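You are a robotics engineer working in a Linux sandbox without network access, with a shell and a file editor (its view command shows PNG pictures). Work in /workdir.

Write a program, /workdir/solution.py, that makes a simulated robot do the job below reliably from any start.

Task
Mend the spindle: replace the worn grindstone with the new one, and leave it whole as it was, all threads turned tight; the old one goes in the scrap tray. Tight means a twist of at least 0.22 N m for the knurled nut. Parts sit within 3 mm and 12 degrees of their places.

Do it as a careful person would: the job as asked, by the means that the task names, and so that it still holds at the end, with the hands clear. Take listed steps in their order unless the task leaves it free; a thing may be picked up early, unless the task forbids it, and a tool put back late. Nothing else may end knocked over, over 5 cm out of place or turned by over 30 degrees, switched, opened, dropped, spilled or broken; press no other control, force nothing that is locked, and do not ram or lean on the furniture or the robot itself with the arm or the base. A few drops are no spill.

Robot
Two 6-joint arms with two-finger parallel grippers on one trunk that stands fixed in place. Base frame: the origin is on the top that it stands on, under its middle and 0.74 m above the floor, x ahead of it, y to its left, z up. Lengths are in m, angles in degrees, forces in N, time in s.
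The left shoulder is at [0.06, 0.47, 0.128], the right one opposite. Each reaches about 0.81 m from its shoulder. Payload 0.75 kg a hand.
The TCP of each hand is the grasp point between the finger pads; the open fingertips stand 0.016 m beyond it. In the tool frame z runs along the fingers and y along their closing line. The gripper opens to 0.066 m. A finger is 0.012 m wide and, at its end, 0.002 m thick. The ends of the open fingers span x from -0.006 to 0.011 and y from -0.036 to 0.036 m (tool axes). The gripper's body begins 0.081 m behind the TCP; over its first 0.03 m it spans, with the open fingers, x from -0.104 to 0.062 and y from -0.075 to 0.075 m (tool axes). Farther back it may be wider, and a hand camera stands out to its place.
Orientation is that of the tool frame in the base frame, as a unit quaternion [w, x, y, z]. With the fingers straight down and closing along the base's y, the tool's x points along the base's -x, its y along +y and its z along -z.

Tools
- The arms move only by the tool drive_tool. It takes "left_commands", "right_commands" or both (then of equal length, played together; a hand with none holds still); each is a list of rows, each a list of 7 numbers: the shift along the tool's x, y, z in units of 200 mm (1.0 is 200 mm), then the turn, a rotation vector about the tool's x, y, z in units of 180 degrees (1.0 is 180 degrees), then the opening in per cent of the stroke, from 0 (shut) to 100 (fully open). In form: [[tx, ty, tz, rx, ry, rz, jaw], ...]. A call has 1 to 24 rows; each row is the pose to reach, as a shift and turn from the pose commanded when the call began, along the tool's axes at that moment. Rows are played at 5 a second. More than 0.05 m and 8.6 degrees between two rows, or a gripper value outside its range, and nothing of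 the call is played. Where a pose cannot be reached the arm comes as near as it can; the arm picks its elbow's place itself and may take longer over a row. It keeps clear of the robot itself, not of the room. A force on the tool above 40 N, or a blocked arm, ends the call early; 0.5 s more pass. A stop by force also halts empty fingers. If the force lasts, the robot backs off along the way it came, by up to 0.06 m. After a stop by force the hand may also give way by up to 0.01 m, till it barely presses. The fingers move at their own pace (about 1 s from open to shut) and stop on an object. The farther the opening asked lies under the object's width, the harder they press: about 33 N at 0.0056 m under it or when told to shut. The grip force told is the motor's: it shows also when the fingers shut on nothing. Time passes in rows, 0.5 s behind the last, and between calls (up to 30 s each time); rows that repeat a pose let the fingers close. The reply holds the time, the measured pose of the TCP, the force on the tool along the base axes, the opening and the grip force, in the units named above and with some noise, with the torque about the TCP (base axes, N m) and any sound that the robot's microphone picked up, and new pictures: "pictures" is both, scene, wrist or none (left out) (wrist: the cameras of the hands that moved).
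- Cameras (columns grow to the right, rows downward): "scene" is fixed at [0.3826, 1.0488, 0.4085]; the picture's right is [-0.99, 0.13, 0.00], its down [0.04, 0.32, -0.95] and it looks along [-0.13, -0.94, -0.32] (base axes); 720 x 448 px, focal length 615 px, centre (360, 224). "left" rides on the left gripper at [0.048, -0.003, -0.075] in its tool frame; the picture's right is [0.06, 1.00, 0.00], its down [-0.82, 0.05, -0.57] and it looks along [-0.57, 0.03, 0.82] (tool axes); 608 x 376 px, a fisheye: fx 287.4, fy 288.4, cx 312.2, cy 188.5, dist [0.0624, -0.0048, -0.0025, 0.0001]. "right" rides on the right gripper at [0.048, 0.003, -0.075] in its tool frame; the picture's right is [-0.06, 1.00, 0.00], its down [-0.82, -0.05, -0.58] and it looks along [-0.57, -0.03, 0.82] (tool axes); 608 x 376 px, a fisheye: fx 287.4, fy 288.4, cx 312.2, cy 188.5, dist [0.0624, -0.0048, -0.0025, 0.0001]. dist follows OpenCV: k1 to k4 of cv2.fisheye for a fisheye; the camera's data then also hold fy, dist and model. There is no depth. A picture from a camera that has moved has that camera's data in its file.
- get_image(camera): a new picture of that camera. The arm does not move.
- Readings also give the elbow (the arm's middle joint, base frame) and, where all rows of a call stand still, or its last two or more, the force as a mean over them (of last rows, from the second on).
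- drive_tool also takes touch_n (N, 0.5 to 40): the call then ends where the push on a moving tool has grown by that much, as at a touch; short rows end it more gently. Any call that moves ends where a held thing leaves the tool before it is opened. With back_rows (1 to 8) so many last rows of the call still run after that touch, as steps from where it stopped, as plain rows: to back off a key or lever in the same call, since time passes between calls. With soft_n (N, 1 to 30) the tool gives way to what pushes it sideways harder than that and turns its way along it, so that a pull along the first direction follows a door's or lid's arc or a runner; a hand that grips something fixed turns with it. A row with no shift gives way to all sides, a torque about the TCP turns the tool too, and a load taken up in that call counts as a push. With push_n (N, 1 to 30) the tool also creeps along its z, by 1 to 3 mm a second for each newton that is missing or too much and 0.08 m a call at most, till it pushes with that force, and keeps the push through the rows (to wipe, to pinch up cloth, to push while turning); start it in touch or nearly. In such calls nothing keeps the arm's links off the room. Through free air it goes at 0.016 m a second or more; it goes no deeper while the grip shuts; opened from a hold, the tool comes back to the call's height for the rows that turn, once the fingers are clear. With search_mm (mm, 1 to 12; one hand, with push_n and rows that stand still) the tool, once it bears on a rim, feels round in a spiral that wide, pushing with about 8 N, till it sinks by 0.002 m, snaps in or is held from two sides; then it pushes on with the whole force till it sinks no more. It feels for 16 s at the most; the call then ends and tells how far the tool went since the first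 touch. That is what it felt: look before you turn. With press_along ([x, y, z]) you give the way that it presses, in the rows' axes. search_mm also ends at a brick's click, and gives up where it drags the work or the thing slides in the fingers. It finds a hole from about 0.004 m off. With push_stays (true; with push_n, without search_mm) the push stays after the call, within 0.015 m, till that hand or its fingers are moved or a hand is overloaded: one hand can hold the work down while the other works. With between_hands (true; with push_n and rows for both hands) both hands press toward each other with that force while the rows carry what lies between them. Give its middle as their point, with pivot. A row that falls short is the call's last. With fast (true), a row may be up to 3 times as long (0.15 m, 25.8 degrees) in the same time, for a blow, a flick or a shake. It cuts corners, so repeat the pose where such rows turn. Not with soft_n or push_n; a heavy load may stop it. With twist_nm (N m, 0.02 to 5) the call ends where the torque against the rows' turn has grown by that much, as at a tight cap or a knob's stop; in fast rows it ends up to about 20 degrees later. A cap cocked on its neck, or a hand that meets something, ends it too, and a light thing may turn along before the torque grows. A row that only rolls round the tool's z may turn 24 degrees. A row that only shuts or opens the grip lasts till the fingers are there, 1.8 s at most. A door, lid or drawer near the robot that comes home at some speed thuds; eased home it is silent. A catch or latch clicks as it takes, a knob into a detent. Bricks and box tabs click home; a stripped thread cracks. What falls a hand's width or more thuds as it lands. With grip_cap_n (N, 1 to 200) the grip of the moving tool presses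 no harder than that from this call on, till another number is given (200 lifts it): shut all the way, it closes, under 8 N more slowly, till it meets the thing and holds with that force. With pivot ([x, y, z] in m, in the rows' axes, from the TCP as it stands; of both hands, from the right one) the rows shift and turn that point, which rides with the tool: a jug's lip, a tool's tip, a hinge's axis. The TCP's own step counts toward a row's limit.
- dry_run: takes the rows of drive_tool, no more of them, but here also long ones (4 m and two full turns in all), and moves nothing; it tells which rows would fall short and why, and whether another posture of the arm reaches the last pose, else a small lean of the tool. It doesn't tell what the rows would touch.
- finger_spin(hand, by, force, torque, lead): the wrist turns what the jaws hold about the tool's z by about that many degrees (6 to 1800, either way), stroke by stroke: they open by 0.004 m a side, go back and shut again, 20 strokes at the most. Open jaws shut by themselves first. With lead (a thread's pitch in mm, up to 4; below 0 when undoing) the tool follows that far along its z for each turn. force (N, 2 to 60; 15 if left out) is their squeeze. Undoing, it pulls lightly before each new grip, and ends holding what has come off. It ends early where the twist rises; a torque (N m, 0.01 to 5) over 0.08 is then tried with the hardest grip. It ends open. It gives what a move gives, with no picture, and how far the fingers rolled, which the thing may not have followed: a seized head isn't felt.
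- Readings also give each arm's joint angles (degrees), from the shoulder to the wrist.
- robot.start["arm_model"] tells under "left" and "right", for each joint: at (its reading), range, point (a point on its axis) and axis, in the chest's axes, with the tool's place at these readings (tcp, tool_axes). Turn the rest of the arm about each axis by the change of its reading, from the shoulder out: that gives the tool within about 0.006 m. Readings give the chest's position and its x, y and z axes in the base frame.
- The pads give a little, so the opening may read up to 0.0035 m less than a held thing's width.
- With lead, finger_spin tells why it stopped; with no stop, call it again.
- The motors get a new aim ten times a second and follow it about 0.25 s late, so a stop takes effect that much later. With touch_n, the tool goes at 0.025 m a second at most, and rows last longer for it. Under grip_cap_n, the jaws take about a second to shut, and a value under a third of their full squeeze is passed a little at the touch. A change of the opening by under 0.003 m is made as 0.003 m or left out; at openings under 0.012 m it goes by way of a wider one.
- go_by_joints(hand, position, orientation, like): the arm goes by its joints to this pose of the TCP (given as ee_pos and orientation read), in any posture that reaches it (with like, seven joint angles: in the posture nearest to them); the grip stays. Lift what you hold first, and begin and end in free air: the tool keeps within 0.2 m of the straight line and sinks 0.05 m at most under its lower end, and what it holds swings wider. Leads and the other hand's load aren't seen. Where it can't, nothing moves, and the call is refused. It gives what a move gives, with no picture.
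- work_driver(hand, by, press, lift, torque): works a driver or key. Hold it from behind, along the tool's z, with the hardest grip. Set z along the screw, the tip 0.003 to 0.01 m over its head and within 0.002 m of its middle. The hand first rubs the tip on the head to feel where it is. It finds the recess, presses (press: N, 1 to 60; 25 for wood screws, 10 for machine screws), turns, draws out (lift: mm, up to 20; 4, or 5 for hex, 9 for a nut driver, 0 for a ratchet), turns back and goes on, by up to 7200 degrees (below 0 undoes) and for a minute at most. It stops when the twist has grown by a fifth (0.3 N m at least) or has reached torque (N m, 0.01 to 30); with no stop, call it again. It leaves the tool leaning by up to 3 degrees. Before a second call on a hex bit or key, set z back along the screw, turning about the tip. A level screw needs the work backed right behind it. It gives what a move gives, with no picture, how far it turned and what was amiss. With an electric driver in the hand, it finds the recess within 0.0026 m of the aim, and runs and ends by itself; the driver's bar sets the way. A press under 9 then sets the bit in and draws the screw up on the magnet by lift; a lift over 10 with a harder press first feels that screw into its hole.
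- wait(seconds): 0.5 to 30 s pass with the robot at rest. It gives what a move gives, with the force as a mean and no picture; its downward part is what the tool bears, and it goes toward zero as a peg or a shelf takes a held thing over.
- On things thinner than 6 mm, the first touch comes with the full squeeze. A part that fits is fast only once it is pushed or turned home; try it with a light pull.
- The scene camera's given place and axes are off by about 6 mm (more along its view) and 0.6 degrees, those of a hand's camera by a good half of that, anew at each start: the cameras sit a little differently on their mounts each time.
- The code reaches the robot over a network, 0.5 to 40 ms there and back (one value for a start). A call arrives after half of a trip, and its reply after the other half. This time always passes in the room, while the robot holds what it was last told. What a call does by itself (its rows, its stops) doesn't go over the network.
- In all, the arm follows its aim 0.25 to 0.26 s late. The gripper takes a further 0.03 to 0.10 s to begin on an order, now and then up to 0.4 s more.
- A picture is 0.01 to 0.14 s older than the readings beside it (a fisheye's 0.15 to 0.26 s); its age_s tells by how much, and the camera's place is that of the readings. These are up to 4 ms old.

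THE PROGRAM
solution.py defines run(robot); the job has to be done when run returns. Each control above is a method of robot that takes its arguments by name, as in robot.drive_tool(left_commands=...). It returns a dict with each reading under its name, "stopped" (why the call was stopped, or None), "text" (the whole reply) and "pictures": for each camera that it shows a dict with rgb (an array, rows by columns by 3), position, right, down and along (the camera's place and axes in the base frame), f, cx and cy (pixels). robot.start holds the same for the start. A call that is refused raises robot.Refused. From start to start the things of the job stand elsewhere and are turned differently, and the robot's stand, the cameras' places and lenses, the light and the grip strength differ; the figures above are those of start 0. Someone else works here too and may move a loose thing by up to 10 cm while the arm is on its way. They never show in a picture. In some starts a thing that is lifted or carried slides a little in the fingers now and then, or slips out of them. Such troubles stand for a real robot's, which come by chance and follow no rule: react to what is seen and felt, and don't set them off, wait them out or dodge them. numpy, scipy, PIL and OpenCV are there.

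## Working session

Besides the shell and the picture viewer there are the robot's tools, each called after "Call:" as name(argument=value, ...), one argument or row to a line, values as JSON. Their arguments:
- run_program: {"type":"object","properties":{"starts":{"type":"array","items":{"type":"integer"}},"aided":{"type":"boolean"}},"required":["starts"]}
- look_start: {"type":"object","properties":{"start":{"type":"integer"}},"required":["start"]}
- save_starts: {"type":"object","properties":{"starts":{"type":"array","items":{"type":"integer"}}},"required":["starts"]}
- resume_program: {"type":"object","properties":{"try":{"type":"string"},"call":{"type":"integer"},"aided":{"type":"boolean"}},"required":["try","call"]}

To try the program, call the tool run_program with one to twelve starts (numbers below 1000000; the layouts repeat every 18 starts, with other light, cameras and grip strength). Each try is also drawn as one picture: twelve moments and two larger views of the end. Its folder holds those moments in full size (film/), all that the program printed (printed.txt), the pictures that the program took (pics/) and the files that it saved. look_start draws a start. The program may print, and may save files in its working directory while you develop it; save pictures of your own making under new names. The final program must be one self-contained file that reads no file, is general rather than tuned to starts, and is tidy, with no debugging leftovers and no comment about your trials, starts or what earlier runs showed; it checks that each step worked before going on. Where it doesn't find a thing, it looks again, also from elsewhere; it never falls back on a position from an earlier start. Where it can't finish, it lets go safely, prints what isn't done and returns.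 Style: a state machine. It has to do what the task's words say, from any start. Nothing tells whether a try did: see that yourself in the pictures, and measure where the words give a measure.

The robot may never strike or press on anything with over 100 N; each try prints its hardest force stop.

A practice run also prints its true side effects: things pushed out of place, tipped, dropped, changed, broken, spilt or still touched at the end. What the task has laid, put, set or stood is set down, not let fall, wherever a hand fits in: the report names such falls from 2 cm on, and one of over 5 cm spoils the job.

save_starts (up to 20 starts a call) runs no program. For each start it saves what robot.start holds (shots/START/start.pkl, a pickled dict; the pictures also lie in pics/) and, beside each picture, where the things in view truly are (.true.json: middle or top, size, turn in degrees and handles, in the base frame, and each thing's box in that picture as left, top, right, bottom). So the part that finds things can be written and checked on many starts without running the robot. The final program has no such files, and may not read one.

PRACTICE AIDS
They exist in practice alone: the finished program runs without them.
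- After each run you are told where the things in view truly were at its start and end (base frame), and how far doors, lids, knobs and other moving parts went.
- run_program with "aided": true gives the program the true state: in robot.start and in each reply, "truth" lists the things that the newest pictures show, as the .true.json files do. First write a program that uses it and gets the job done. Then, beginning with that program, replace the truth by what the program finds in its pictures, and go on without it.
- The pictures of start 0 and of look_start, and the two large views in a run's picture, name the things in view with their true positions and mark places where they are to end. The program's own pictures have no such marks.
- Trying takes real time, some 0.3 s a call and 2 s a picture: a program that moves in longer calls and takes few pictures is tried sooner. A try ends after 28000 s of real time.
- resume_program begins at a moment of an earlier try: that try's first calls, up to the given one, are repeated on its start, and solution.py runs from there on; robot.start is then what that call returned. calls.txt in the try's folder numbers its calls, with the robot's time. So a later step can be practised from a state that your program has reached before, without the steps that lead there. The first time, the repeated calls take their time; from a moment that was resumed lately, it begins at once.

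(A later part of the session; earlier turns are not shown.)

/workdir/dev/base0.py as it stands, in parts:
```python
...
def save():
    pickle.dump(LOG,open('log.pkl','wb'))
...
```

```bash
cd /workdir && sed -n 1150,1660p solution.py
```

```text
@dataclass
class Block:
    """An obstacle: an upright box with rounded corners, or a wedge with its ridge along x."""
    pose: np.ndarray
    radius: float
    top: float
    half: tuple = (0, 0)
    ridge: float = None         # where the wedge is highest, along y

    def gap(self, x, y, z):
        (cos, sin, _), (x0, y0, z0) = self.pose[:3, 0].tolist(), self.pose[:3, 3].tolist()
        x, y, z = x - x0, y - y0, z - z0
        wide, deep = x, y
        if any(self.half):
            x, y = cos * x + sin * y, cos * y - sin * x
            wide, deep = np.maximum(abs(x) - self.half[0], 0), np.maximum(abs(y) - self.half[1], 0)
        gap = np.maximum(np.sqrt(wide * wide + deep * deep) - self.radius, z - self.top)
        for side in (-1, 1) if self.ridge else ():
            run, rise = self.half[1] - side * self.ridge, self.top
            beyond = (side * rise * (y - self.ridge) + run * (z - rise)) / np.hypot(run, rise)
            gap = np.maximum(gap, beyond - self.radius)
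        return gap

    def hull(self, margin):
        rings = [circle(self.radius + margin, z, 12, corner)[:, :3]
                 for corner in CORNERS * self.half for z in (0, min(self.top, 0.2))]
        return apply(self.pose, np.vstack(rings))


def part_blocks(part):
    if not part.tumbled:
        return [Block(part.pose, radius, top) for radius, _, top in part.tiers]
    level = upright(part.middle * [1, 1, 0], heading(part.tumble[:3, 2]))
    points = apply(inverse(level) @ part.tumble, part.hull())
    return [Block(level, 0, points[:, 2].max(), abs(points[:, :2]).max(axis=0))]


def hand_spheres(opening):
    """Middles (in the tool frame) and radii of spheres that cover the hand, the wrist last."""
    fingers = [(PAD_MIDDLE, side * (opening / 2 + out), z, radius) for side in (-1, 1)
               for out, z, radius in ((0.002, 0.01, 0.006), (0.007, -0.008, 0.01),
                                      (0.012, -0.03, 0.017), (0.018, -0.06, 0.026))]
    body = [(x, y, -0.101, 0.022) for x in (-0.085, -0.02, 0.045) for y in (-0.056, 0, 0.056)]
    back = [(x, y, -0.15, 0.04) for x in (-0.065, 0.035) for y in (-0.035, 0.035)]
    hand = np.array(fingers + body + back + [(0.06, 0, -0.085, 0.028), (0, 0, -WRIST_TO_TCP, 0.05)])
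    return hand[:, :3], hand[:, 3]


def arm_spheres(arm, q, opening):
    """Middles and radii of spheres that cover the hand and the arm."""
    middles, radii = hand_spheres(opening)
    middles = apply(pose_of(arm.shoulder, q), middles)
    wrist, elbow = middles[..., -1:, :], elbow_of(arm.shoulder, q)[..., None, :]
    links = (elbow + np.c_[[0, 0.25, 0.5, 0.75]] * (wrist - elbow),
             elbow + np.c_[[0.2, 0.4]] * (arm.shoulder - elbow))
    return np.concatenate([middles, *links], axis=-2), np.r_[radii, [LINK_RADIUS] * 6]


def releases(part, hold):
    """Poses over the origin in which a part that is held askew can be let go, and their costs.

    It is to fall on its foot from there, or else to rest on its rim or head for another grip."""
    leans = wrapped(lean_of(inverse(hold)) + np.arange(0, 360, 2.5))
    leans = leans[abs(leans) < 84]
    poses = hand_pose(np.zeros(3), 0, leans) @ hold
    poses = part.grounded(upright(-poses[:, :3, 3] - part.height / 2 * poses[:, :3, 2]) @ poses)
    middles, radii = hand_spheres(part.opening)
    spare = (apply(poses @ inverse(hold), middles)[..., 2] - radii)[:, radii > 0.02].min(axis=1)
    tilt = tilt_of(poses)
    costs = np.where(tilt < part.topple, 3 * (tilt / part.topple) ** 2, np.inf)
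    for rest, cost in ((90, 6), (180, 25)) if part.flat else ():
        costs = np.minimum(costs, cost + ((tilt - rest) / 4) ** 2)
    return poses, np.where(spare > 0.004, costs + (leans / 45) ** 2, np.inf)


class Room:
    """What is known to stand on the table, and how the arms keep clear of it.

    Till the leaflet's place is known, all below the height `ground` counts as taken."""

    def __init__(self, arms, parts):
        self.arms, self.parts = arms, parts
        self.spindle = self.tray = self.leaflet = None
        self.spots = np.zeros((0, 3))       # on bare table
        self.ground = min(LEAFLET_TOP - 0.01, *(arm.height() - 0.025 for arm in arms))
        self.stand = [Block(np.eye(4), 0.05, 1.0)]      # the trunk and the arms' bases
        for arm in arms:
            base = upright(arm.shoulder * [1, 1, 0])
            self.stand += [Block(base, 0.1, 0.02), Block(base, 0.075, 0.18)]

    def stack(self):
        return [part for part in self.parts if part.place == 'spindle']

    def seat(self, part):
        return self.spindle[:3, 3] + part.seat * UP

    def place_leaflet(self, pose):
        ridge, self.ground = LEAFLET_TOP / LEAFLET_SLOPE - LEAFLET_HALF[1], 0
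        if pose is not None:
            self.leaflet = Block(pose, 0, LEAFLET_TOP, LEAFLET_HALF, ridge)

    def blocks(self, ignoring=()):
        blocks = list(self.stand)
        if self.spindle is not None:
            blocks += [Block(self.spindle, 0, PLATE_TOP - 0.003, PLATE_HALF),
                       Block(self.spindle, COLUMN_RADIUS, COLUMN_TOP),
                       Block(self.spindle, 0.008, SHAFT_TOP),
                       Block(self.spindle @ upright([*REST_MIDDLE, 0]), 0, REST_TOP, REST_HALF)]
        if self.tray is not None and 'tray' not in ignoring:
            blocks.append(Block(self.tray, 0, TRAY_RIM, TRAY_HALF))
        if self.leaflet is not None:
            blocks.append(self.leaflet)
        for part in self.parts:
            if part.place not in ('hand', 'lost') and part not in ignoring:
                blocks += part_blocks(part)
        return blocks

    def gaps(self, points, ignoring=()):
        x, y, z = np.moveaxis(points, -1, 0).astype(np.float32, order='C')
        return np.min([block.gap(x, y, z) for block in self.blocks(ignoring)], axis=0)

    def arm_gaps(self, arm, q, opening, ignoring=()):
        middles, radii = arm_spheres(arm, q + arm.offsets, opening)
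        lost = [max(part.height, part.width) for part in self.parts if part.place == 'lost']
        ground = np.where(radii == LINK_RADIUS, 0, max([self.ground] + lost))
        over_ground = middles[..., 2] + 0.005 - ground
        return np.minimum(self.gaps(middles, ignoring), over_ground) - radii, radii

    def cost(self, arm, poses, opening=FULL_OPENING, ignoring=()):
        """How awkward tool poses are; infinite where the arm cannot take them."""
        q = arm.joints_for(poses)
        leeway, cost = arm.leeway(q), np.full(poses.shape[:-2], np.inf)
        within = leeway > 1.4
        gaps, radii = self.arm_gaps(arm, q[within], opening, ignoring)
        cramped = (np.maximum(1 - gaps / np.minimum(2 * radii, 0.04), 0) ** 2).sum(axis=-1)
        cost[within] = np.where(gaps.min(axis=-1) > 0, cramped, np.inf)
        return cost + np.maximum(1 - leeway / 6, 0) ** 2 + 0.3 * (q[..., 5] / np.pi) ** 2

    def beneath(self, part, foot):
        """A part, and the things that the fingers have to come near to hold it at a place."""
        things = [part]
        if distance(foot, self.spindle[:3, 3]) < 0.02:
            things += self.stack()
        if distance(foot, self.tray[:3, 3]) < TRAY_HALF[1]:
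            things.append('tray')
        return things

    def handling_cost(self, arm, part, poses, foot):
        """The cost of holding a part that stands at `foot`, and of lifting it from there."""
        ignoring, lean = self.beneath(part, foot), lean_of(poses)
        return ((lean / np.where(lean < 0, 12, 22)) ** 2
                + self.cost(arm, poses, part.opening, ignoring)
                + self.cost(arm, raised(poses, CLEAR_HEIGHT - foot[2]), part.width, ignoring))

    def rise(self, part, grips):
        """How far grips have to rise till a part is clear, also where it swings down in them."""
        if not part.tumbled:
            return CLEAR_HEIGHT - part.foot[2] if part.place == 'spindle' else 0.03
        level = CLEAR_HEIGHT if distance(part.middle, self.spindle[:3, 3]) < 0.04 else 0.04
        return np.maximum(level + max(part.height, 2 * part.radius) - grips[..., 2, 3], 0.03)

    def righting_cost(self, arm, part, grips, opening):
        """The cost of grips on a part that has tumbled, and of standing it up afterward."""
        ignoring = self.beneath(part, part.middle)
        later = [releases(part, inverse(grip) @ part.pose)[1].min() for grip in grips[:, 0]]
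        sloping, lean = np.degrees(np.arcsin(grips[..., 2, 1])), lean_of(grips)
        lifted = self.cost(arm, raised(grips, self.rise(part, grips)), part.width, ignoring)
        return (np.c_[later] + (sloping / 10) ** 2 + np.where(lean < 43, (lean / 45) ** 2, np.inf)
                + self.cost(arm, grips, opening, ignoring) + 4 * (opening < FULL_OPENING)
                + self.cost(arm, part.approach(grips), FULL_OPENING, ignoring)
                + np.minimum(lifted, 30))

    def clearance(self, arm, q):
        """The least gap that the arm and its load keep, for each set of joint angles."""
        gap = self.arm_gaps(arm, q, arm.read('width'))[0].min(axis=-1)
        if arm.load:
            points = apply(pose_of(arm.shoulder, q + arm.offsets) @ arm.hold, arm.load.hull())
            gap = np.minimum(gap, np.minimum(self.gaps(points), points[..., 2]).min(axis=-1))
        return gap

    def kept_low(self, arm, across, first, last):
        """A way across, sunk as far as there is room, from `first` to `last` storeys below it."""
        drops = STOREY * np.arange(max(first, last) + 1)
        q = arm.joints_for(raised(pose_of(arm.shoulder, across + arm.offsets), -drops[:, None]))
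        free = (self.clearance(arm, q[1:]) > BERTH) & (arm.leeway(q[1:]) > 1)
        depth = np.r_[first, np.cumprod(free, axis=0).sum(axis=0)[1:-1], last]
        levels = np.r_[first, np.minimum(depth[:-1], depth[1:]), last]
        return np.vstack([q[np.linspace(a, b, abs(b - a) + 1, dtype=int), k]
                          for k, (a, b) in enumerate(zip(levels, levels[1:]))])

    def travel(self, arm, pose):
        """Take an arm up as far as needed, across, and down to a pose.  A load is kept low.

        Where the arm cannot rise enough at the ends, the shoulder arches the way across."""
        columns, routes, enough = [], [], 0.018 if arm.load else BERTH
        for end in (arm.pose(), pose):
            q = arm.joints_for(raised(end, np.arange(0, 0.4, STOREY)))
            leeway = arm.leeway(q)
            columns.append((end[2, 3], q[np.cumsum(leeway < min(0.8, leeway[0] - 0.1)) == 0]))
        for arch, level in product((0, 0.2, 0.45), np.arange(0, 0.42, STOREY)):
            up, down = (q[:1 + max(0, round((level - z) / STOREY))] for z, q in columns)
            across = np.linspace(up[-1], down[-1], 40)
            across[:, 1] -= arch * np.sin(np.linspace(0, np.pi, 40))
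            gap = self.clearance(arm, across).min()
            routes.append((min(gap, enough) - 0.02 * (level + arch), gap, up, across, down))
            if gap > enough:
                break
        _, gap, up, across, down = max(routes, key=lambda route: route[0])
        if gap < 0.004:
            raise Setback(f'the {arm.side} arm finds no free way')
        if arm.load:
            arm.follow(self.kept_low(arm, across, len(up) - 1, len(down) - 1), pace=0.022, rest=2)
            return
        if len(up) > 1:
            arm.follow(up[1:], pace=0.02)
        arm.follow(np.r_[across[1:], down[::-1]], rest=2)


# ---------------------------------------------------------------------------------------- job

PITCH = 0.00175
THREAD_LENGTH = 0.01            # how far above its seat the nut leaves the thread
TIGHT, FIRM = 0.3, 0.38         # N m as read: what is enough, and what is aimed for
SNAP_FORCE = 35.0               # the hardest press on the guard, N
SETBACKS = 6                    # so often a state may fail
ROUNDS = 6                      # so often a part may be taken up within one step
SURVEY = (([0.38, 0.37, 0.32], -15, 0), ([0.27, 0.25, 0.32], -20, 0), ([0.2, 0.2, 0.36], 35, 30),
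          ([0.15, 0.2, 0.32], -15, 18), ([0.2, 0.3, 0.32], -70, 12))    # left TCP, yaw and lean
SIGHTS = np.array([[-0.04, 0, 0.18], [-0.055, 0, 0.24], [-0.065, 0, 0.28]])     # in the tool frame
AROUND = np.r_[np.zeros((1, 3)), circle(1, 0, 5)[:, :3]]    # a point, and five about it
SIGHTS_PAST_LOAD = np.array([[-0.01, side * 0.15, z] for side in (-1, 1) for z in (0.17, 0.22)])


class State(Enum):
    SURVEY = 'find the spindle, the tray and the new stone'
    GAUGE = 'measure where they stand'
    GUARD_OFF = 'take off the guard'
    NUT_OFF = 'unscrew the nut'
    FLANGE_OFF = 'take off the flange'
    WORN_OUT = 'put the worn stone in the scrap tray'
    NEW_IN = 'fit the new stone'
    FLANGE_ON = 'fit the flange'
    NUT_ON = 'start the nut on its thread'
    NUT_DOWN = 'run the nut down'
    NUT_TIGHT = 'tighten the nut'
    GUARD_ON = 'fit the guard'
    CHECK = 'check that all is in place'
    DONE = 'done'


def cheapest(costs):
    """Index of the least of an array of costs."""
    if not np.isfinite(costs).any():
        raise Setback('no pose within reach is clear of the things around')
    return np.unravel_index(np.argmin(costs), np.shape(costs))


class Job:
    """The state machine.  Each state is a method, which may name a state to go back to."""

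    def __init__(self, robot):
        self.robot = robot
        self.troubles = (Setback, robot.Refused, ValueError, cv2.error)     # a fit may break down
        self.arms = [Arm(robot, 'left'), Arm(robot, 'right')]
        self.parts = spindle_parts()
        self.worn, self.flange, self.nut, self.guard, self.new = self.parts
        self.room = Room(self.arms, self.parts)
        self.worker = self.arms[0]      # the arm that is nearer to the spindle
        self.gauged = []                # the arms whose joint offsets have been learnt
        self.views = []                 # (arm, photo) of the survey
        self.known_red = red_patches(robot.start['pictures']['scene'])      # in the fixed camera
        self.stroke = (0, 0)            # the yaws between which the hand turns the nut
        self.nut_lean = 0
        self.twist = 0                  # the most that the seated nut has taken
        self.setbacks = dict.fromkeys(State, 0)
        self.state = State.SURVEY

    def run(self):
        order = list(State)
        while self.state is not State.DONE and self.setbacks[self.state] < SETBACKS:
            state = self.state
            try:
                self.state = getattr(self, state.name.lower())() or order[order.index(state) + 1]
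            except self.troubles as trouble:
                print(f'Trouble while trying to {state.value}: {trouble}')
                self.attempt(self.recover)
            self.setbacks[state] += order.index(self.state) <= order.index(state)
        if self.state is not State.DONE:
            print('Not done:', '; '.join(s.value for s in order[order.index(self.state):-1]))
        self.leave()

    def attempt(self, action, *arguments):
        try:
            action(*arguments)
        except self.troubles as trouble:
            print(f'Trouble: {trouble}')

    def recover(self):
        """Note what has been dropped or pushed, and free the hands that carry nothing."""
        for arm in self.arms:
            if 'the force' in str(arm.reading['stopped']) and self.guard.place == 'table':
                self.guard.place = 'lost'       # it may be what the arm has met
            if arm.load:
                arm.set_fingers(0)
                if not arm.grips(arm.load):
                    part, arm.load = arm.load, None
                    part.place, part.tumble = 'lost', None
                    part.foot = arm.load_pose()[:3, 3] * [1, 1, 0]
            if not arm.load and arm.opening < FULL_OPENING:
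                arm.set_fingers(FULL_OPENING)

    def leave(self):
        """Set down whatever is held, and take both hands out of the way."""
        self.attempt(self.recover)
        for arm in self.arms:
            if arm.load:
                self.attempt(self.park, arm, 'table')
            if arm.load:
                self.attempt(arm.lower, raised(arm.pose(), -arm.load_pose()[2, 3] - 0.01))
                self.attempt(self.let_go, arm, 'table')
        for arm in self.arms:
            self.attempt(self.retire, arm)

    # ------------------------------------------------------------------------------- states

    def survey(self):
        self.views = []
        shift = 0.02 * (self.setbacks[State.SURVEY] + self.setbacks[State.GAUGE])
        for arm in self.arms:
            pictures = []
            for (x, y, z), yaw, lean in SURVEY:
                point = [x + shift, (y + shift * np.sin(130 * shift)) * arm.sign, z]
                self.go(arm, hand_pose(point, (yaw + 300 * shift) * arm.sign, lean))
                pictures.append(arm.picture())
            arm.fit_mount(pictures)
            self.views += [(arm, arm.photo_of(picture)) for picture in pictures]
        for part, height in ((self.guard, PLATE_TOP), (self.new, 0)):
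            guesses = [guess for _, photo in self.views for guess in part_guesses(
                photo, part, photo.pose[:3, 3] * [1, 1, 0] + [0.05, 0, height], 0.4, 1)]
            scores, feet = [score for score, _ in guesses], [pose[:3, 3] for _, pose in guesses]
            if max(scores, default=0) < 0.2:
                raise Setback(f'the {part.name} was not seen')
            support = [np.dot(scores, distance(feet, foot) < 0.04) for foot in feet]
            part.foot = feet[np.argmax(np.add(support, scores))]
        self.new.place = 'table'
        self.place_tray([photo for _, photo in self.views], [0.3, 0], 0.55)

    def gauge(self):
        room, guard = self.room, self.guard
        self.worker = min(self.arms, key=lambda arm: distance(arm.shoulder, guard.foot))
        helper = next(arm for arm in self.arms if arm is not self.worker)
        calibration, looks = Calibration(self.arms, guard), []
        for arm, slant in ((helper, 25), (self.worker, 30), (self.worker, 12)):
            point, side = guard.foot + 0.05 * UP, 70 * self.setbacks[State.GAUGE] + arm.sign * 110
            if arm is helper and self.look_costs(arm, point, slant, side)[1].min() > 5:
                continue
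            photo = self.look_at(arm, point, slant, side)
            if calibration.learn(arm, photo, guard.foot):
                guard.foot = calibration.spindle()[:3, 3] + PLATE_TOP * UP
                looks = looks or [v for v in self.views if calibration.learn(*v, guard.foot)]
                looks.append((arm, photo))
            elif arm is self.worker:
                print('The spindle does not show clearly')
                return State.SURVEY if self.setbacks[State.GAUGE] % 2 else State.GAUGE
        self.gauged = list(calibration.last_joints)
        axis, yaw = calibration.spindle()[:3, 3], heading(calibration.spindle()[:3, 0])
        fits = sum(guard_fit(arm.place_photo(photo), guard, axis + PLATE_TOP * UP, [yaw, yaw + 180])
                   for arm, photo in looks)
        guard.yaw = wrapped(yaw + 180 * np.argmax(fits))
        room.spindle = upright(axis, guard.yaw)
        for part in room.stack():
            part.foot = room.seat(part)
        photos = [arm.place_photo(photo) for arm, photo in self.views + looks[-1:]
                  if arm in self.gauged]
        self.place_tray(photos, room.tray[:2, 3], 0.09)
        for photo in sorted(photos, key=lambda photo: distance(photo.pose[:3, 3], self.new.foot)):
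            if self.spot(photo, self.new, self.new.foot, 0.06):
                self.new.foot[2] = 0
                break
        known = [block.hull(0.012) for block in room.blocks()]
        room.place_leaflet(find_leaflet(photos, axis, known))
        points = grid(np.arange(0, 0.6, 0.005), span(0.5, 0.005))
        bare = blur(bare_table(photos, axis, points), 4) > 0.96
        room.spots = points[::4, ::4][bare[::4, ::4]]
        self.choose_stroke()

    def guard_off(self):
        self.take_off(self.guard)

    def nut_off(self):
        nut = self.nut
        self.seek_lost()
        if nut.place == 'spindle':
            self.unscrew()
        self.take_off(nut)

    def flange_off(self):
        self.take_off(self.flange)

    def worn_out(self):
        if self.worn.place != 'tray':
            self.let_go(self.bring(self.worn, 'tray'), 'tray')
        self.check_tray()

    def new_in(self):
        self.put_on(self.new)

    def flange_on(self):
        self.put_on(self.flange)

    def nut_on(self):
        arm, nut = self.worker, self.nut
        self.seek_lost()
        if nut.place == 'spindle':
            self.grip_nut(self.stroke[1])
        else:
            self.bring(nut, 'spindle')
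            nut.foot = arm.load_pose()[:3, 3]
        self.roll_nut(max(self.stroke[0] - self.stroke[1], -200), twist_nm=0.2)
        if arm.comes_up(10):
            arm.load, nut.place = nut, 'hand'
            arm.move(0.02, pace=0.01)
            raise Setback('the nut has not caught the thread')
        arm.load, nut.place = None, 'spindle'

    def nut_down(self):
        for _ in range(self.most_strokes()):
            near_seat = self.nut_rise() < 0.0015 + PITCH * (self.stroke[1] - self.stroke[0]) / 360
            pace = ROW_TURN if near_seat else self.nut_pace()
            if self.turn_nut(*self.stroke[::-1], turn=pace, twist_nm=0.2):
                if self.nut_rise() < 0.003:
                    return State.NUT_TIGHT
                break
        print('The nut does not come to its seat, and is taken off for a new start')
        self.unscrew()
        return State.NUT_ON

    def nut_tight(self):
        arm, nut, tries = self.worker, self.nut, self.setbacks[State.NUT_TIGHT]
        self.grip_nut(self.stroke[1] - 10 * tries)      # each try meets other knurls
        twist = arm.wring(FIRM)
        arm.set_fingers(nut.opening)
        self.twist = max(self.twist, twist) if twist > SNUG else 0
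        if not self.twist:
            return State.NUT_DOWN
        if self.twist < (FIRM if tries < SETBACKS - 2 else TIGHT):
            raise Setback(f'the nut took only {self.twist:.2f} N m')
        arm.move(nut.bite + 0.025, pace=0.012)

    def guard_on(self):
        self.put_on(self.guard)

    def check(self):
        guard, spindle = self.guard, self.room.spindle
        self.face_guard()
        turned = abs(wrapped(guard.yaw - heading(spindle[:3, 0]))) > 7 + self.setbacks[State.CHECK]
        if turned or guard.tumbled or distance(guard.foot, spindle[:3, 3]) > 0.015:
            print('The guard does not sit in its place')
            return State.GUARD_ON

    # ------------------------------------------------------------------------------ looking

    def go(self, arm, pose):
        for other in self.arms:
            if other is not arm:
                self.retire(other)
        self.room.travel(arm, pose)

    def retire(self, arm):
        if np.linalg.norm((arm.pose() - arm.rest_pose)[:3, 3]) > 0.07:
            self.room.travel(arm, arm.rest_pose)

    def look_costs(self, arm, point, slant=0, side=None):
        """Tool poses that show a point, best from `slant` degrees toward the heading `side`."""
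        sights = SIGHTS_PAST_LOAD if arm.load else SIGHTS
        poses = hand_pose(point, YAWS, np.c_[np.arange(-30, 41, 10)], sights[:, None, None])
        eye = (poses @ arm.mount)[..., :3, 3] - point
        askew = np.degrees(np.arctan2(distance(eye, [0, 0]), eye[..., 2])) - slant
        costs = self.room.cost(arm, poses) + (askew / 20) ** 2 + 2 * np.linalg.norm(eye, axis=-1)
        costs += angle_between(poses, arm.pose()) / 200
        sight = point + np.multiply.outer(np.linspace(0.15, 0.7, 6), eye)
        costs += 2 * (self.room.gaps(sight).min(axis=0) < 0.01)
        if side is not None:
            costs += (wrapped(heading(eye) - side) / 50) ** 2
        return poses, costs

    def viewer(self, point):
        """The arm that best sees a point."""
        return min(self.arms, key=lambda arm: self.look_costs(arm, point)[1].min()
                   + distance(arm.pose()[:3, 3], point))

    def look_at(self, arm, point, slant=0, side=None):
        """Take a photo of a point, with the given arm or else with the one that sees it best."""
        arm = arm or self.viewer(point)
        if not arm.load and arm.opening < FULL_OPENING:
            arm.set_fingers(FULL_OPENING)
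        poses, costs = self.look_costs(arm, point, slant, side)
        self.go(arm, poses[cheapest(costs)])
        return self.check_hold(arm, arm.load) if arm.load else arm.photo()

    def spot(self, photo, part, near, reach):
        """Look for a part in a photo, and note where it stands.  Returns whether it is there."""
        others = [other.foot for other in self.parts
                  if other is not part and other.place in ('table', 'tray')]
        for score, pose in part_guesses(photo, part, near, reach):
            if score > part.faintest and all(distance(pose[:3, 3], foot) > 0.02 for foot in others):
                pose, quality = fit_part(photo, part, pose, spread(0.1, [0.002, 0.002, 0.003]))
                if quality > 0.52:
                    part.foot = pose[:3, 3]
                    return True
        return False
```

```bash
cd /workdir && sed -n 1660,2150p solution.py
```

```text
        return False

    def track(self, photo, part):
        """Measure anew where a part is that cannot be far off.  Returns whether it is there."""
        if part.tumbled:
            cov = spread([1.5, 1.5, 0.1], 0.004)
            pose, quality, _ = fit_lying([photo], part, part.pose, cov, search=20)
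            if quality > 0.42:
                part.tumble, part.foot = pose, pose[:3, 3]
            return quality > 0.42
        pose, quality = fit_part(photo, part, part.pose, spread(0.1, 0.002), search=12)
        if quality > 0.3:
            part.foot = pose[:3, 3]
        return quality > 0.3

    def seek_lost(self):
        for part in self.parts:
            if part.place == 'lost':
                self.seek(part)

    def seek(self, part):
        """Find a part that is not where it was: look there, then farther and farther around."""
        last, seat = part.middle * [1, 1, 0], self.room.seat(part)
        if distance(last, seat) < 0.09 and (part.colour or not part.tried):
            part.place = 'spindle'
            part.put(upright(seat + THREAD_LENGTH * UP * (part is self.nut), part.yaw))
            if self.track(self.look_at(self.worker, part.foot + part.height * UP, 15), part):
                return
        part.place, examined = 'lost', []
        rings = [circle(r, 0, count)[:, :3] for r, count in ((0, 1), (0.15, 5), (0.3, 9))]
        for point in last + np.vstack(rings):
            if min(self.look_costs(arm, point)[1].min() for arm in self.arms) > 12:
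                continue
            photo = self.without_others(self.look_at(None, point), part)
            for pose, quality, _ in find_lying([photo], part, point, 0.2)[:12]:
                middle = apply(pose, [part.height / 2 * UP])[0]
                if quality > 0.5 and all(distance(middle, other) > 0.02 for other in examined):
                    examined.append(middle)
                    if self.examine(part, middle):
                        return
        part.foot, part.tumble, part.tried = last, None, ()
        raise Setback(f'the {part.name} is not to be seen')

    def without_others(self, photo, part):
        """Mask the parts in a photo that might be taken for the one that is sought."""
        for other in self.parts:
            if other is not part and other.place not in ('hand', 'lost') and part.flat:
                mask_part(photo, other, other.pose)
        return photo

    def examine(self, part, point):
        """Learn from two sides how a part lies near a point.  Returns whether it is there."""
        axis = self.room.spindle[:3, 3]
        arm, side = self.viewer(point), heading(point - axis)
        if self.look_costs(arm, point)[1].min() > 12:
            return False
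        photos = [self.without_others(self.look_at(arm, point, 28, side + turn), part)
                  for turn in (-60, 60)]
        levels = (0, part.seat) if distance(point, axis) < 0.07 else (0,)
        fits = [fit for z in levels for fit in find_lying(photos, part, np.r_[point[:2], z], 0.05)]
        if not fits:
            return False
        pose, quality, proof = max(fits, key=lambda fit: fit[2])
        leaflet = self.room.leaflet     # its drawings are like the parts, the tray like the nut
        doubtful = part is self.nut or (leaflet and leaflet.gap(*pose[:3, 3]) < 0.01)
        in_stand = min(block.gap(*pose[:3, 3]) for block in self.room.stand) < 0.005
        if quality < (0.73 if doubtful else 0.58) or proof < 50 or in_stand:
            return False
        part.put(max(pose, part.grounded(pose), key=lambda each: each[2, 3]))
        threaded = not part.tumbled and distance(part.foot, axis) < 0.012
        part.place = 'spindle' if threaded else 'table'
        return True

    def place_tray(self, photos, near, reach):
        pose, share = max((find_tray(photo, near, reach) for photo in photos), key=lambda f: f[1])
        if share < 0.5:
            raise Setback('the tray was not seen')
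        self.room.tray = pose

    def face_guard(self):
        """Look at the guard's open side, to learn where it stands and how it is turned."""
        guard, yaws, clearest = self.guard, np.arange(-180, 180), 0
        for turn in (50, -50, 130, -130, 0):
            if guard.tumbled or clearest > 4:
                break
            photo = self.look_at(None, guard.foot + 0.05 * UP, 32, guard.yaw - 90 + turn)
            if not self.spot(photo, guard, guard.foot, 0.12):
                self.seek(guard)
                clearest = 0
                continue
            fits = guard_fit(photo, guard, guard.foot, yaws)
            best = np.argmax(fits)
            clarity = fits[best] - fits[abs(wrapped(yaws - yaws[best])) > 15].max()
            if clarity > max(clearest, 1.5):
                clearest, guard.yaw = clarity, yaws[best]
        if not (guard.tumbled or clearest):
            raise Setback('the open side of the guard does not show')

    def guard_has_strayed(self):
        """Whether the fixed camera shows that the guard has been moved, maybe into the way."""
        picture = self.robot.get_image(camera='scene')['pictures']['scene']
        known, self.known_red = self.known_red, np.maximum(self.known_red, red_patches(picture))
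        return stray_red(picture, known, self.guard) > 0.001

    def check_hold(self, arm, part):
        """Measure how a part sits between the fingers.  Returns the photo, the part masked."""
        photo, pose, quality = arm.photo(), arm.load_pose(), 1
        if part.tumbled:
            swings = tipped(np.zeros(3), 0, [0] if part.flat else span(72, 8))
            fits = [fit_lying([photo], part, guess, spread([3, 3, 0.1], 0.003))
                    for guess in arm.pose() @ swings @ arm.hold]
            seen, clarity, _ = max(fits, key=lambda fit: fit[2])
            pose = seen if clarity > 0.55 else pose
        else:
            slides = [fit_part(photo, part, raised(pose, -slide), spread(0.1, 0.003), search=14)
                      for slide in (0, 0.006, 0.012)]
            pose, quality = slides[np.argmax([fit[1] - 0.03 * k for k, fit in enumerate(slides)])]
            seen, better = fit_part(photo, part, pose, spread([4, 4, 0.1], 0.003), search=8)
            glaring = better > quality + 0.1 and angle_between(seen, pose) > 8
            if glaring or (part in (self.guard, self.new) and better > quality - 0.03):
                pose, quality = seen, better
        if quality < 0.3 or not arm.grips(part):
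            raise Setback(f'the {part.name} does not sit well in the hand')
        arm.hold = inverse(arm.pose()) @ pose
        mask_part(photo, part, pose)
        return photo

    def check_tray(self):
        """See that the worn stone lies in the tray."""
        room, worn = self.room, self.worn
        photo = self.look_at(None, worn.foot)
        if not self.spot(photo, worn, worn.foot, 0.12):
            self.seek(worn)
            photo = self.look_at(None, worn.foot)
        mask_part(photo, worn, worn.pose)
        self.place_tray([photo], room.tray[:2, 3], 0.15)
        inside = abs(inverse(room.tray) @ worn.pose)[:2, 3] < TRAY_HALF - worn.radius + 0.008
        worn.place = 'tray' if inside.all() and not worn.tumbled else 'table'
        if worn.place != 'tray':
            raise Setback('the worn stone does not lie in the tray')

    # ----------------------------------------------------------------------------- planning

    def grip_costs(self, arm, part, foot):
        """The cost of each grip on a part at a place, indexed [lean, yaw]."""
        return self.room.handling_cost(arm, part, part.grip(foot, YAWS, np.c_[LEANS]), foot)

    def fitting_costs(self, arm, part, poses):
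        """The cost of tool poses for fitting a part.

        The arm's errors cancel where it goes on from the stance in which its seat was seen."""
        costs = self.room.handling_cost(arm, part, poses, self.room.seat(part))
        possible = np.isfinite(costs) & (arm is self.worker)
        return np.where(possible, (angle_between(poses, part.stance) / 4.5) ** 2, np.inf)

    def onward_costs(self, arm, part, goal):
        """For each grip on a part as it stands, the cost of reaching its goal with that grip."""
        costs = np.zeros((len(LEANS), len(YAWS)))
        if goal == 'tray':
            costs = self.grip_costs(arm, part, self.room.tray[:3, 3] + TRAY_FLOOR * UP)
        elif goal == 'spindle':
            turn = heading(part.home[:3, 0]) - part.yaw if part is self.guard else 0
            poses = part.grip(self.room.seat(part), YAWS + turn, np.c_[LEANS])
            costs = self.fitting_costs(arm, part, poses)
        return costs if part is self.guard else np.tile(costs.min(axis=1)[:, None], len(YAWS))

    def choose_stroke(self):
        """Decide at which lean, and between which yaws, the hand is to turn the nut."""
        costs, steps = self.grip_costs(self.worker, self.nut, self.nut.foot), np.arange(5, 29)
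        strokes = [np.mean([np.roll(costs, -k, axis=1) for k in range(n + 1)], axis=0) + 20 / n
                   for n in steps]
        length, lean, yaw = cheapest(np.array(strokes))
        self.stroke, self.nut_lean = (YAWS[yaw], YAWS[yaw] + 10 * steps[length]), LEANS[lean]

    def choose_grip(self, part, goal):
        """The arm, the opening and the tool pose with which to take a part."""
        arms, uses = ([self.worker], 2) if part.place == 'spindle' else (self.arms, 1)
        openings = [FULL_OPENING, part.tight_opening] if part.tumbled else [part.opening]
        hands = list(product(arms, openings))
        if not part.tumbled:
            grips = part.grip(part.foot, YAWS, np.c_[LEANS])
            costs = [np.minimum(self.onward_costs(arm, part, goal), part.relay_cost)
                     + uses * self.grip_costs(arm, part, part.foot) for arm in arms]
        else:
            grips = part.tumbled_grips()
            costs = [self.room.righting_cost(arm, part, grips, opening) for arm, opening in hands]
        failed = sum(angle_between(grips, grip) < 25 for grip in part.tried)
        hand, lean, yaw = cheapest(np.array(costs) + 1.5 * failed ** 2)
        return *hands[hand], grips[lean, yaw]

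    def spot_costs(self, part):
        """How ill each spot of bare table suits a part, for what stands near it."""
        room, spots = self.room, self.room.spots
        gaps = room.gaps(spots) - part.radius
        costs = np.where(gaps > 0.012, 100 * np.maximum(0.025 - gaps, 0), np.inf)
        costs += 4 * distance(spots, room.spindle[:3, 3])
        costs += 20 * (np.linalg.norm(spots - part.foot, axis=1) < 0.04)
        for other in self.parts:
            if other is not part and other.place != 'lost':
                wanted = 0.18 if self.guard in (part, other) else 0.1
                costs += 15 * np.maximum(wanted - distance(spots, other.foot), 0)
        wanted = 0.1 + 0.7 * part.height
        return costs + 15 * np.maximum(wanted - distance(spots, room.tray[:3, 3]), 0)

    def retaking_cost(self, part, spot, onward, limit):
        """The cost of taking a part on from a spot or just beside it, as far as `limit`."""
        worst = 0
        for shift in 0.006 * AROUND:
            if worst < limit:
                cost = min((self.grip_costs(arm, part, spot + shift).min(axis=1) + later).min()
                           for arm, later in onward.items() if np.isfinite(later).any())
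                worst = np.clip(cost, worst, worst + 10) if shift.any() else cost
        return worst

    def choose_spot(self, arm, goal):
        """The pose in which to park the load, so that it can be taken on to its goal."""
        room, part = self.room, arm.load
        onward = {each: self.onward_costs(each, part, goal).min(axis=1) for each in self.arms}
        stance, costs = upright(np.zeros(3), part.yaw), self.spot_costs(part)
        if part.tumbled:
            stances, stance_costs = releases(part, arm.hold)
            stance = stances[cheapest(stance_costs)]
        least, best, unavoidable = np.inf, None, min(map(min, onward.values())) + 1
        for k in np.argsort(costs):
            if costs[k] + unavoidable >= least:
                break
            poses = upright(room.spots[k], YAWS) @ stance
            tools = poses @ inverse(arm.hold)
            here = room.handling_cost(arm, part, tools, room.spots[k]) + costs[k]
            here += angle_between(tools, arm.pose()) / 300
            if here.min() < least:
                here += self.retaking_cost(part, room.spots[k], onward, least - here.min())
            if here.min() < least:
                least, best = here.min(), poses[np.argmin(here)]
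        if best is None:
            raise Setback(f'there is no place to set the {part.name} down')
        return best

    # ----------------------------------------------------------------------------- handling

    def take_off(self, part):
        """Lift a part off the spindle and leave it standing on the table."""
        for _ in range(ROUNDS):
            self.seek_lost()
            aside = distance(part.foot, self.room.seat(part)) > 0.08 + part.radius
            if part.place == 'table' and aside and not part.tumbled:
                return
            self.park(self.take(part, 'table'), 'spindle')
        raise Setback(f'the {part.name} does not stay standing')

    def put_on(self, part):
        """Fit a part to the spindle, and see that it has stayed there."""
        self.seek_lost()
        if part.place != 'spindle' or part is self.guard:
            arm = self.bring(part, 'spindle')
            self.let_go(arm, 'spindle')
            if self.track(arm.photo(), part):
                return
        self.seek(part)
        if part.place != 'spindle':
            raise Setback(f'the {part.name} has not stayed on the spindle')

    def take(self, part, goal):
        """Get a part into a hand, wherever it is.  Returns the arm that has it."""
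        for _ in range(ROUNDS):
            self.seek_lost()
            if part.place == 'hand':
                return next(arm for arm in self.arms if arm.load is part)
            if part is self.guard and part.home is not None:
                self.face_guard()
            try:
                arm, opening, grip = self.choose_grip(part, goal)
            except Setback:
                if part is self.guard or distance(part.middle, self.guard.middle) > 0.2:
                    part.place = 'lost'     # it is to be looked at anew
                    raise
                self.park(self.take(self.guard, 'table'), 'spindle')
                continue
            part.tried += (grip,)
            if self.take_hold(arm, part, grip, opening):
                self.note_home(arm, self.new if part is self.worn else part)
                rise = self.room.rise(part, arm.pose())
                arm.load, part.place, part.tried = part, 'hand', ()
                arm.move(rise, pace=0.012)
                if part.tumbled:
                    self.check_hold(arm, part)
        raise Setback(f'the {part.name} keeps getting away')

    def note_home(self, arm, part):
        """Remember where the thing in the hand sits, as the place that a part is to go to."""
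        if part.home is None:
            part.home, part.stance = arm.load_pose(), arm.pose()

    def take_hold(self, arm, part, grip, opening):
        """Close the fingers on a part.  Returns False if it turns out to lie elsewhere."""
        lying = part.tumbled
        if part is not self.guard and not lying:
            part.yaw = heading(-grip[:3, 0])
        start, in_part = part.foot, inverse(part.pose) @ grip
        if lying:
            arm.set_fingers(FULL_OPENING)
        self.go(arm, part.approach(grip))
        if part is not self.guard and self.guard_has_strayed():
            self.seek(self.guard)
            return False
        for reach in (0.12, 0.03, 0.03, 0.03):
            before, photo = part.foot, arm.photo()
            loose = part.place != 'spindle' and not lying
            if not (loose and self.spot(photo, part, before, reach) or self.track(photo, part)):
                part.place = 'lost'
            grip = part.pose @ in_part
            if (part.place == 'lost' or distance(part.foot, start) > 0.025
                    or arm.leeway(arm.joints_for(grip)) < 0.5):
                return False
            if reach < 0.1 and distance(part.foot, before) < 0.0015:
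                break
            arm.opening = opening
            arm.settle(part.over(grip))
        if not any(not arm.lower(grip, push) or arm.height() - grip[2, 3] < 0.0025
                   for push in (5, 7)):
            raise Setback(f'the fingers do not get round the {part.name}')
        arm.set_fingers(0)
        if not arm.grips(part):
            part.place = 'lost'
            return False
        arm.hold = inverse(arm.pose()) @ part.pose
        self.check_hold(arm, part)
        return True

    def bring(self, part, goal):
        """Carry a part till it bears on its goal.  Returns the arm, which still holds it."""
        for _ in range(ROUNDS):
            arm = self.take(part, goal)
            if not part.tumbled:
                if self.fit_on(arm) if goal == 'spindle' else self.lay_in_tray(arm):
                    return arm
                part.relays += 1
            self.park(arm, goal)
            if part.relays > 1:
                part.place = 'lost'
        raise Setback(f'no hand gets the {part.name} to the {goal}')

    def fit_on(self, arm):
        """Lower the load onto the spindle.  Returns False if it needs another grip for that."""
        part = arm.load
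        turns = [0] if part is self.guard else np.arange(-180, 180, 3)
        homes = part.home @ upright(np.zeros(3), turns)
        costs = self.fitting_costs(arm, part, homes @ inverse(arm.hold))
        if costs.min() > part.relay_cost + 1:
            return False
        home = homes[cheapest(costs)]
        for shift in 0.0018 * AROUND:
            self.go(arm, raised(home, CLEAR_HEIGHT - part.seat) @ inverse(arm.hold))
            self.check_hold(arm, part)
            if self.slide_on(arm, upright(shift) @ home @ inverse(arm.hold)):
                return True
            arm.move(CLEAR_HEIGHT - arm.load_pose()[2, 3], pace=0.012)
        return False

    def slide_on(self, arm, seated):
        """Take the load down the shaft to the tool pose `seated`.  Returns if it got there."""
        part = arm.load
        arm.settle(raised(seated, SHAFT_TOP - part.seat + (0.008 if part is self.guard else 0.005)))
        end = raised(seated, THREAD_LENGTH if part is self.nut else 0)
        for push in (5, 7, 7, 7):
            if not arm.lower(raised(end, -0.012), push):
                return False
            if arm.height() - end[2, 3] < 0.004:
                return part is not self.guard or arm.press(end, SNAP_FORCE) or not arm.comes_up(10)
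            if push > 5:
                if part is self.guard or not arm.feel_for_hole():
                    return False
                end[:2, 3] = arm.pose()[:2, 3]
        return False

    def lay_in_tray(self, arm):
        """Lower the load into the tray.  Returns False if it needs another grip for that."""
        room = self.room
        for _ in range(5):
            foot = room.tray[:3, 3] + TRAY_FLOOR * UP
            poses = upright(foot, YAWS)
            costs = room.handling_cost(arm, arm.load, poses @ inverse(arm.hold), foot)
            if costs.min() > arm.load.relay_cost + 1:
                return False
            pose = poses[cheapest(costs)]
            seen, share = find_tray(self.hover(arm, pose), foot, 0.12)
            if share < 0.25:
                self.place_tray([self.look_at(arm, foot)], foot, 0.2)
            elif distance(seen[:3, 3], foot) > 0.012:
                room.tray = seen
            else:
                self.set_down(arm, pose)
                return True
        raise Setback('the tray is not under the hand')

    def park(self, arm, goal):
        part = arm.load
        for _ in range(3):
            pose, hold = self.choose_spot(arm, goal), arm.hold
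            self.hover(arm, pose)
            if angle_between(hold, arm.hold) < 8:
                break
        self.set_down(arm, pose)
        if part is self.flange and part.topple < tilt_of(pose) < 120:
            arm.drag(-pose[:3, 2])
        self.let_go(arm, 'table')

    def hover(self, arm, pose):
        """Bring the load just over a pose.  Returns a photo from there."""
        self.go(arm, raised(pose, 0.028) @ inverse(arm.hold))
        return self.check_hold(arm, arm.load)

    def set_down(self, arm, pose):
        """Lower the load till it stands."""
        standing, leeway = pose @ inverse(arm.hold), 0.011 + 0.003 * self.setbacks[self.state]
        if not any(arm.lower(raised(standing, -0.007 - leeway), push)
                   and arm.height() - standing[2, 3] < leeway for push in (5, 7)):
            arm.load.foot = pose[:3, 3]
            raise Setback(f'the {arm.load.name} does not come to stand')

    def let_go(self, arm, place):
        part, place = arm.load, 'lost' if arm.load.tumbled else place
        part.put(arm.load_pose())
        arm.set_fingers(min(max(part.opening, arm.read('width') + 0.01), FULL_OPENING))
        arm.load, part.place, part.tumble = None, place, None
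        arm.move(part.bite + 0.025, pace=0.012)

    # ------------------------------------------------------------------------------ the nut

    def most_strokes(self):
        return int(1.6 * 360 * THREAD_LENGTH / PITCH / (self.stroke[1] - self.stroke[0]))

    def nut_pace(self):
        return max(ROW_TURN, 18 - abs(self.nut_lean))

    def hand_yaw(self):
        middle = np.mean(self.stroke)
        return middle + wrapped(heading(-self.worker.pose()[:3, 0]) - middle)

    def nut_rise(self):
        return self.nut.foot[2] - self.nut.home[2, 3]

    def grip_nut(self, yaw):
        """Bring the open fingers round the nut at a yaw, centre them and close them."""
        arm, nut = self.worker, self.nut
        around = nut.grip(nut.foot, self.hand_yaw(), self.nut_lean)
        if np.linalg.norm((arm.pose() - around)[:3, 3]) > 0.008:
            found = self.take_hold(arm, nut, nut.grip(nut.foot, yaw, self.nut_lean), nut.opening)
        else:
            arm.set_fingers(nut.opening)
            arm.move(0, yaw - self.hand_yaw(), nut.foot, turn=self.nut_pace(), rest=1)
            found = self.track(arm.photo(), nut)
            grip = nut.grip(nut.foot, yaw, self.nut_lean)
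            for _ in range(3):
                if np.linalg.norm((arm.pose() - grip)[:3, 3]) > 0.0014:
                    arm.steer(grip)
            arm.set_fingers(0)
            arm.hold = inverse(arm.pose()) @ upright(nut.foot, yaw)
        if not found or not arm.grips(nut):
            nut.place = 'spindle'
            raise Setback('the fingers have not closed on the nut')

    def roll_nut(self, degrees, **options):
        """Turn the gripped nut along its thread.  Returns whether the twist ended the turn."""
        arm, start = self.worker, self.hand_yaw()
        options.setdefault('turn', self.nut_pace())
        stopped = arm.move(PITCH * degrees / 360, degrees, self.nut.foot, **options)
        self.nut.foot = self.nut.foot + PITCH * (self.hand_yaw() - start) / 360 * UP
        return stopped

    def turn_nut(self, start, end, **options):
        self.grip_nut(start)
        return self.roll_nut(end - start, **options)

    def unscrew(self):
        """Turn the nut till it comes off, and lift it."""
        arm, nut = self.worker, self.nut
        if nut.home is None:
            self.grip_nut(self.stroke[1])
            self.note_home(arm, nut)
        for _ in range(self.most_strokes()):
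            self.turn_nut(*self.stroke)
            if self.nut_rise() > 0.7 * THREAD_LENGTH and arm.comes_up(12):
                arm.load, nut.place = nut, 'hand'
                arm.move(0.02, pace=0.01)
                return
        raise Setback('the nut does not come off')


def run(robot):
    Job(robot).run()
```

```bash
cd /workdir && cat dev/lib.py && python3 - <<'E'
from PIL import Image
import glob
fs=['runs/053_start1024/pics/%s.png'%n for n in ('000_scene','082_scene','083_left','099_left')]
ims=[Image.open(f).convert('RGB').resize((720,448)) for f in fs]
m=Image.new('RGB',(1440,896))
for k,i in enumerate(ims): m.paste(i,((k%2)*720,(k//2)*448))
m.save('view/m.png')
E
```

```text
"""dev helper: load the modules in dev/src into one namespace"""
import glob,sys,pickle,json,os
sys.path.insert(0,'/workdir/dev')
for _f in sorted(glob.glob('/workdir/dev/src/*.py')): exec(compile(open(_f).read(),_f,'exec'))
np.set_printoptions(precision=4, suppress=True, linewidth=170)
def show(im,name='/workdir/view/m.png'): cv2.imwrite(name,np.clip(im,0,255).astype(np.uint8)[:,:,::-1])
def tile(ims,cols):
    h=max(i.shape[0] for i in ims); w=max(i.shape[1] for i in ims)
    M=np.zeros((h*((len(ims)+cols-1)//cols),w*cols,3),np.uint8)
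    for k,i in enumerate(ims): M[(k//cols)*h:(k//cols)*h+i.shape[0],(k%cols)*w:(k%cols)*w+i.shape[1]]=np.clip(i,0,255)
    return M
def read_pose(r,side):
    q=r[side+'_orientation']; return frame(Rotation.from_quat([q[1],q[2],q[3],q[0]]).as_matrix(),np.array(r[side+'_ee_pos']))
def survey_runs():
    return dict(sorted({int(r.split('start')[1]):r for r in glob.glob('/workdir/runs/009_start*')+glob.glob('/workdir/runs/010_start*')}.items()))
def logpics(run):
    out={}; last=None
    for tag,p,R,r in pickle.load(open(run+'/log.pkl','rb')):
        if 't' in r: last=r
        for c,d in r.get('pictures',{}).items(): out[tag if c!='scene' else tag+'_scene']=(d,last,r)
    return out
def overlay(photo,outline,pose,match=None,s=3,pad=12):
    im=cv2.resize(np.clip(photo.rgb,0,255).astype(np.uint8),None,fx=s,fy=s,interpolation=cv2.INTER_CUBIC)
    uv=photo.pixels(apply(pose,outline[:,:3]))
    for k,u in enumerate(uv): cv2.circle(im,(int(round((u[0]+.5)*s-.5)),int(round((u[1]+.5)*s-.5))),1,(0,255,0) if match is None or match[k]>.3 else (255,0,255),-1)
    a=np.clip(uv.min(0)-pad,0,[600,370]).astype(int)*s; b=np.clip(uv.max(0)+pad,8,[608,376]).astype(int)*s
    return im[a[1]:b[1],a[0]:b[0]]
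class Refused(Exception): pass
class Fake:
    Refused=Refused
    def __init__(s,start): s.start=start
def load(run):
    run=glob.glob(f'/workdir/runs/{run}*')[0]; return {n:(name,st,kw,r) for n,name,st,kw,r in pickle.load(open(run+'/log.pkl','rb'))}
def pic(L,n): return next(iter(L[n][3]['pictures'].values()))
def steps(L,a,b,side='left'):
    for n in range(a,b+1):
        name,st,kw,r=L[n]
        if name!='drive_tool': print(n,name); continue
        rows=np.array(kw.get(side+'_commands',[[0]*7]))
        print(n,st[2] if len(st)>2 else '',len(rows),'cmd',np.round(rows[-1,:3]*200,1),'pos',np.round(np.array(r[side+'_ee_pos'])*1e3,1),'F',r[side+'_wrist_force'],'T',r[side+'_ft_torque'],'w',r[side+'_width'],r['stopped'] or '')
_NAMES = {'worn stone': 'worn grindstone', 'new stone': 'new grindstone', 'flange': 'clamp flange', 'nut': 'knurled nut', 'guard': 'wheel guard'}
class Run:
    """a logged run: job from a snapshot, photos by call number"""
    def __init__(s,run,snap='guard_off'):
        s.dir=glob.glob(f'/workdir/runs/{run}*')[0]; s.L=load(run); s.job=s.snap(snap); s.name=run
        s.lines=[l for l in open(s.dir+'/out.txt') if l[:4].strip().isdigit()]
    def snap(s,name):
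        class U(pickle.Unpickler):
            def persistent_load(u,i): return None if i in('robot','none') else globals()[i[2:]]
            def find_class(u,m,n): return Refused if n.endswith('Refused') else super().find_class(m,n)
        fs=sorted(glob.glob(f'{s.dir}/snap_*{name}.pkl'),key=lambda f:int(f.split('snap_')[1].split('_')[0]))
        job=U(open(fs[0],'rb')).load(); st=pickle.load(open(s.dir+'/start.pkl','rb'))
        for a in job.arms: a.tint=camera_tint(st['pictures'][a.side])
        job.room.stand=Room(job.arms,job.parts).stand
        return job
    def arm(s,n):
        side=s.L[n][2]['camera']; arm=s.job.arms[side=='right']; k=n
        while side+'_width' not in s.L[k][3]: k-=1
        arm.reading=s.L[k][3]; return arm
    def P(s,n): return s.arm(n).photo_of(pic(s.L,n))
    def truth(s,n,name):
        for k in (n+1,n):
            for t in s.L.get(k,[0,0,0,{}])[3].get('truth',[]):
                if t['name']==_NAMES.get(name,name) and 'centre' in t: return t
    def calls(s,word):
        return [(int(l.split()[0]),l) for l in s.lines if l.split()[2:3]==[word]]
def vec(text,k=0):
    import re
    return np.array(eval(re.findall(r'\(-?[\d.]+,-?[\d.]+,-?[\d.]+\)',text)[k]))/1e3
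def shots(): return pickle.load(open('/workdir/dev/tumbled.pkl','rb'))
def shot_photo(s):
    ph=Photo(s['picture'],s['pose'],s['tint']); ph.free=s['free'].astype(np.float32); return ph
def crop(ph,c,half,size=200,im=None):
    uv=ph.pixels(np.array(c)); h=half/np.linalg.norm(c-ph.pose[:3,3])*287; k=size/2/h
    M=np.float32([[k,0,size/2-k*uv[0]],[0,k,size/2-k*uv[1]]])
    return np.ascontiguousarray(np.clip(cv2.warpAffine(ph.rgb if im is None else im,M,(size,size),flags=cv2.INTER_CUBIC),0,255).astype(np.uint8)),M
```

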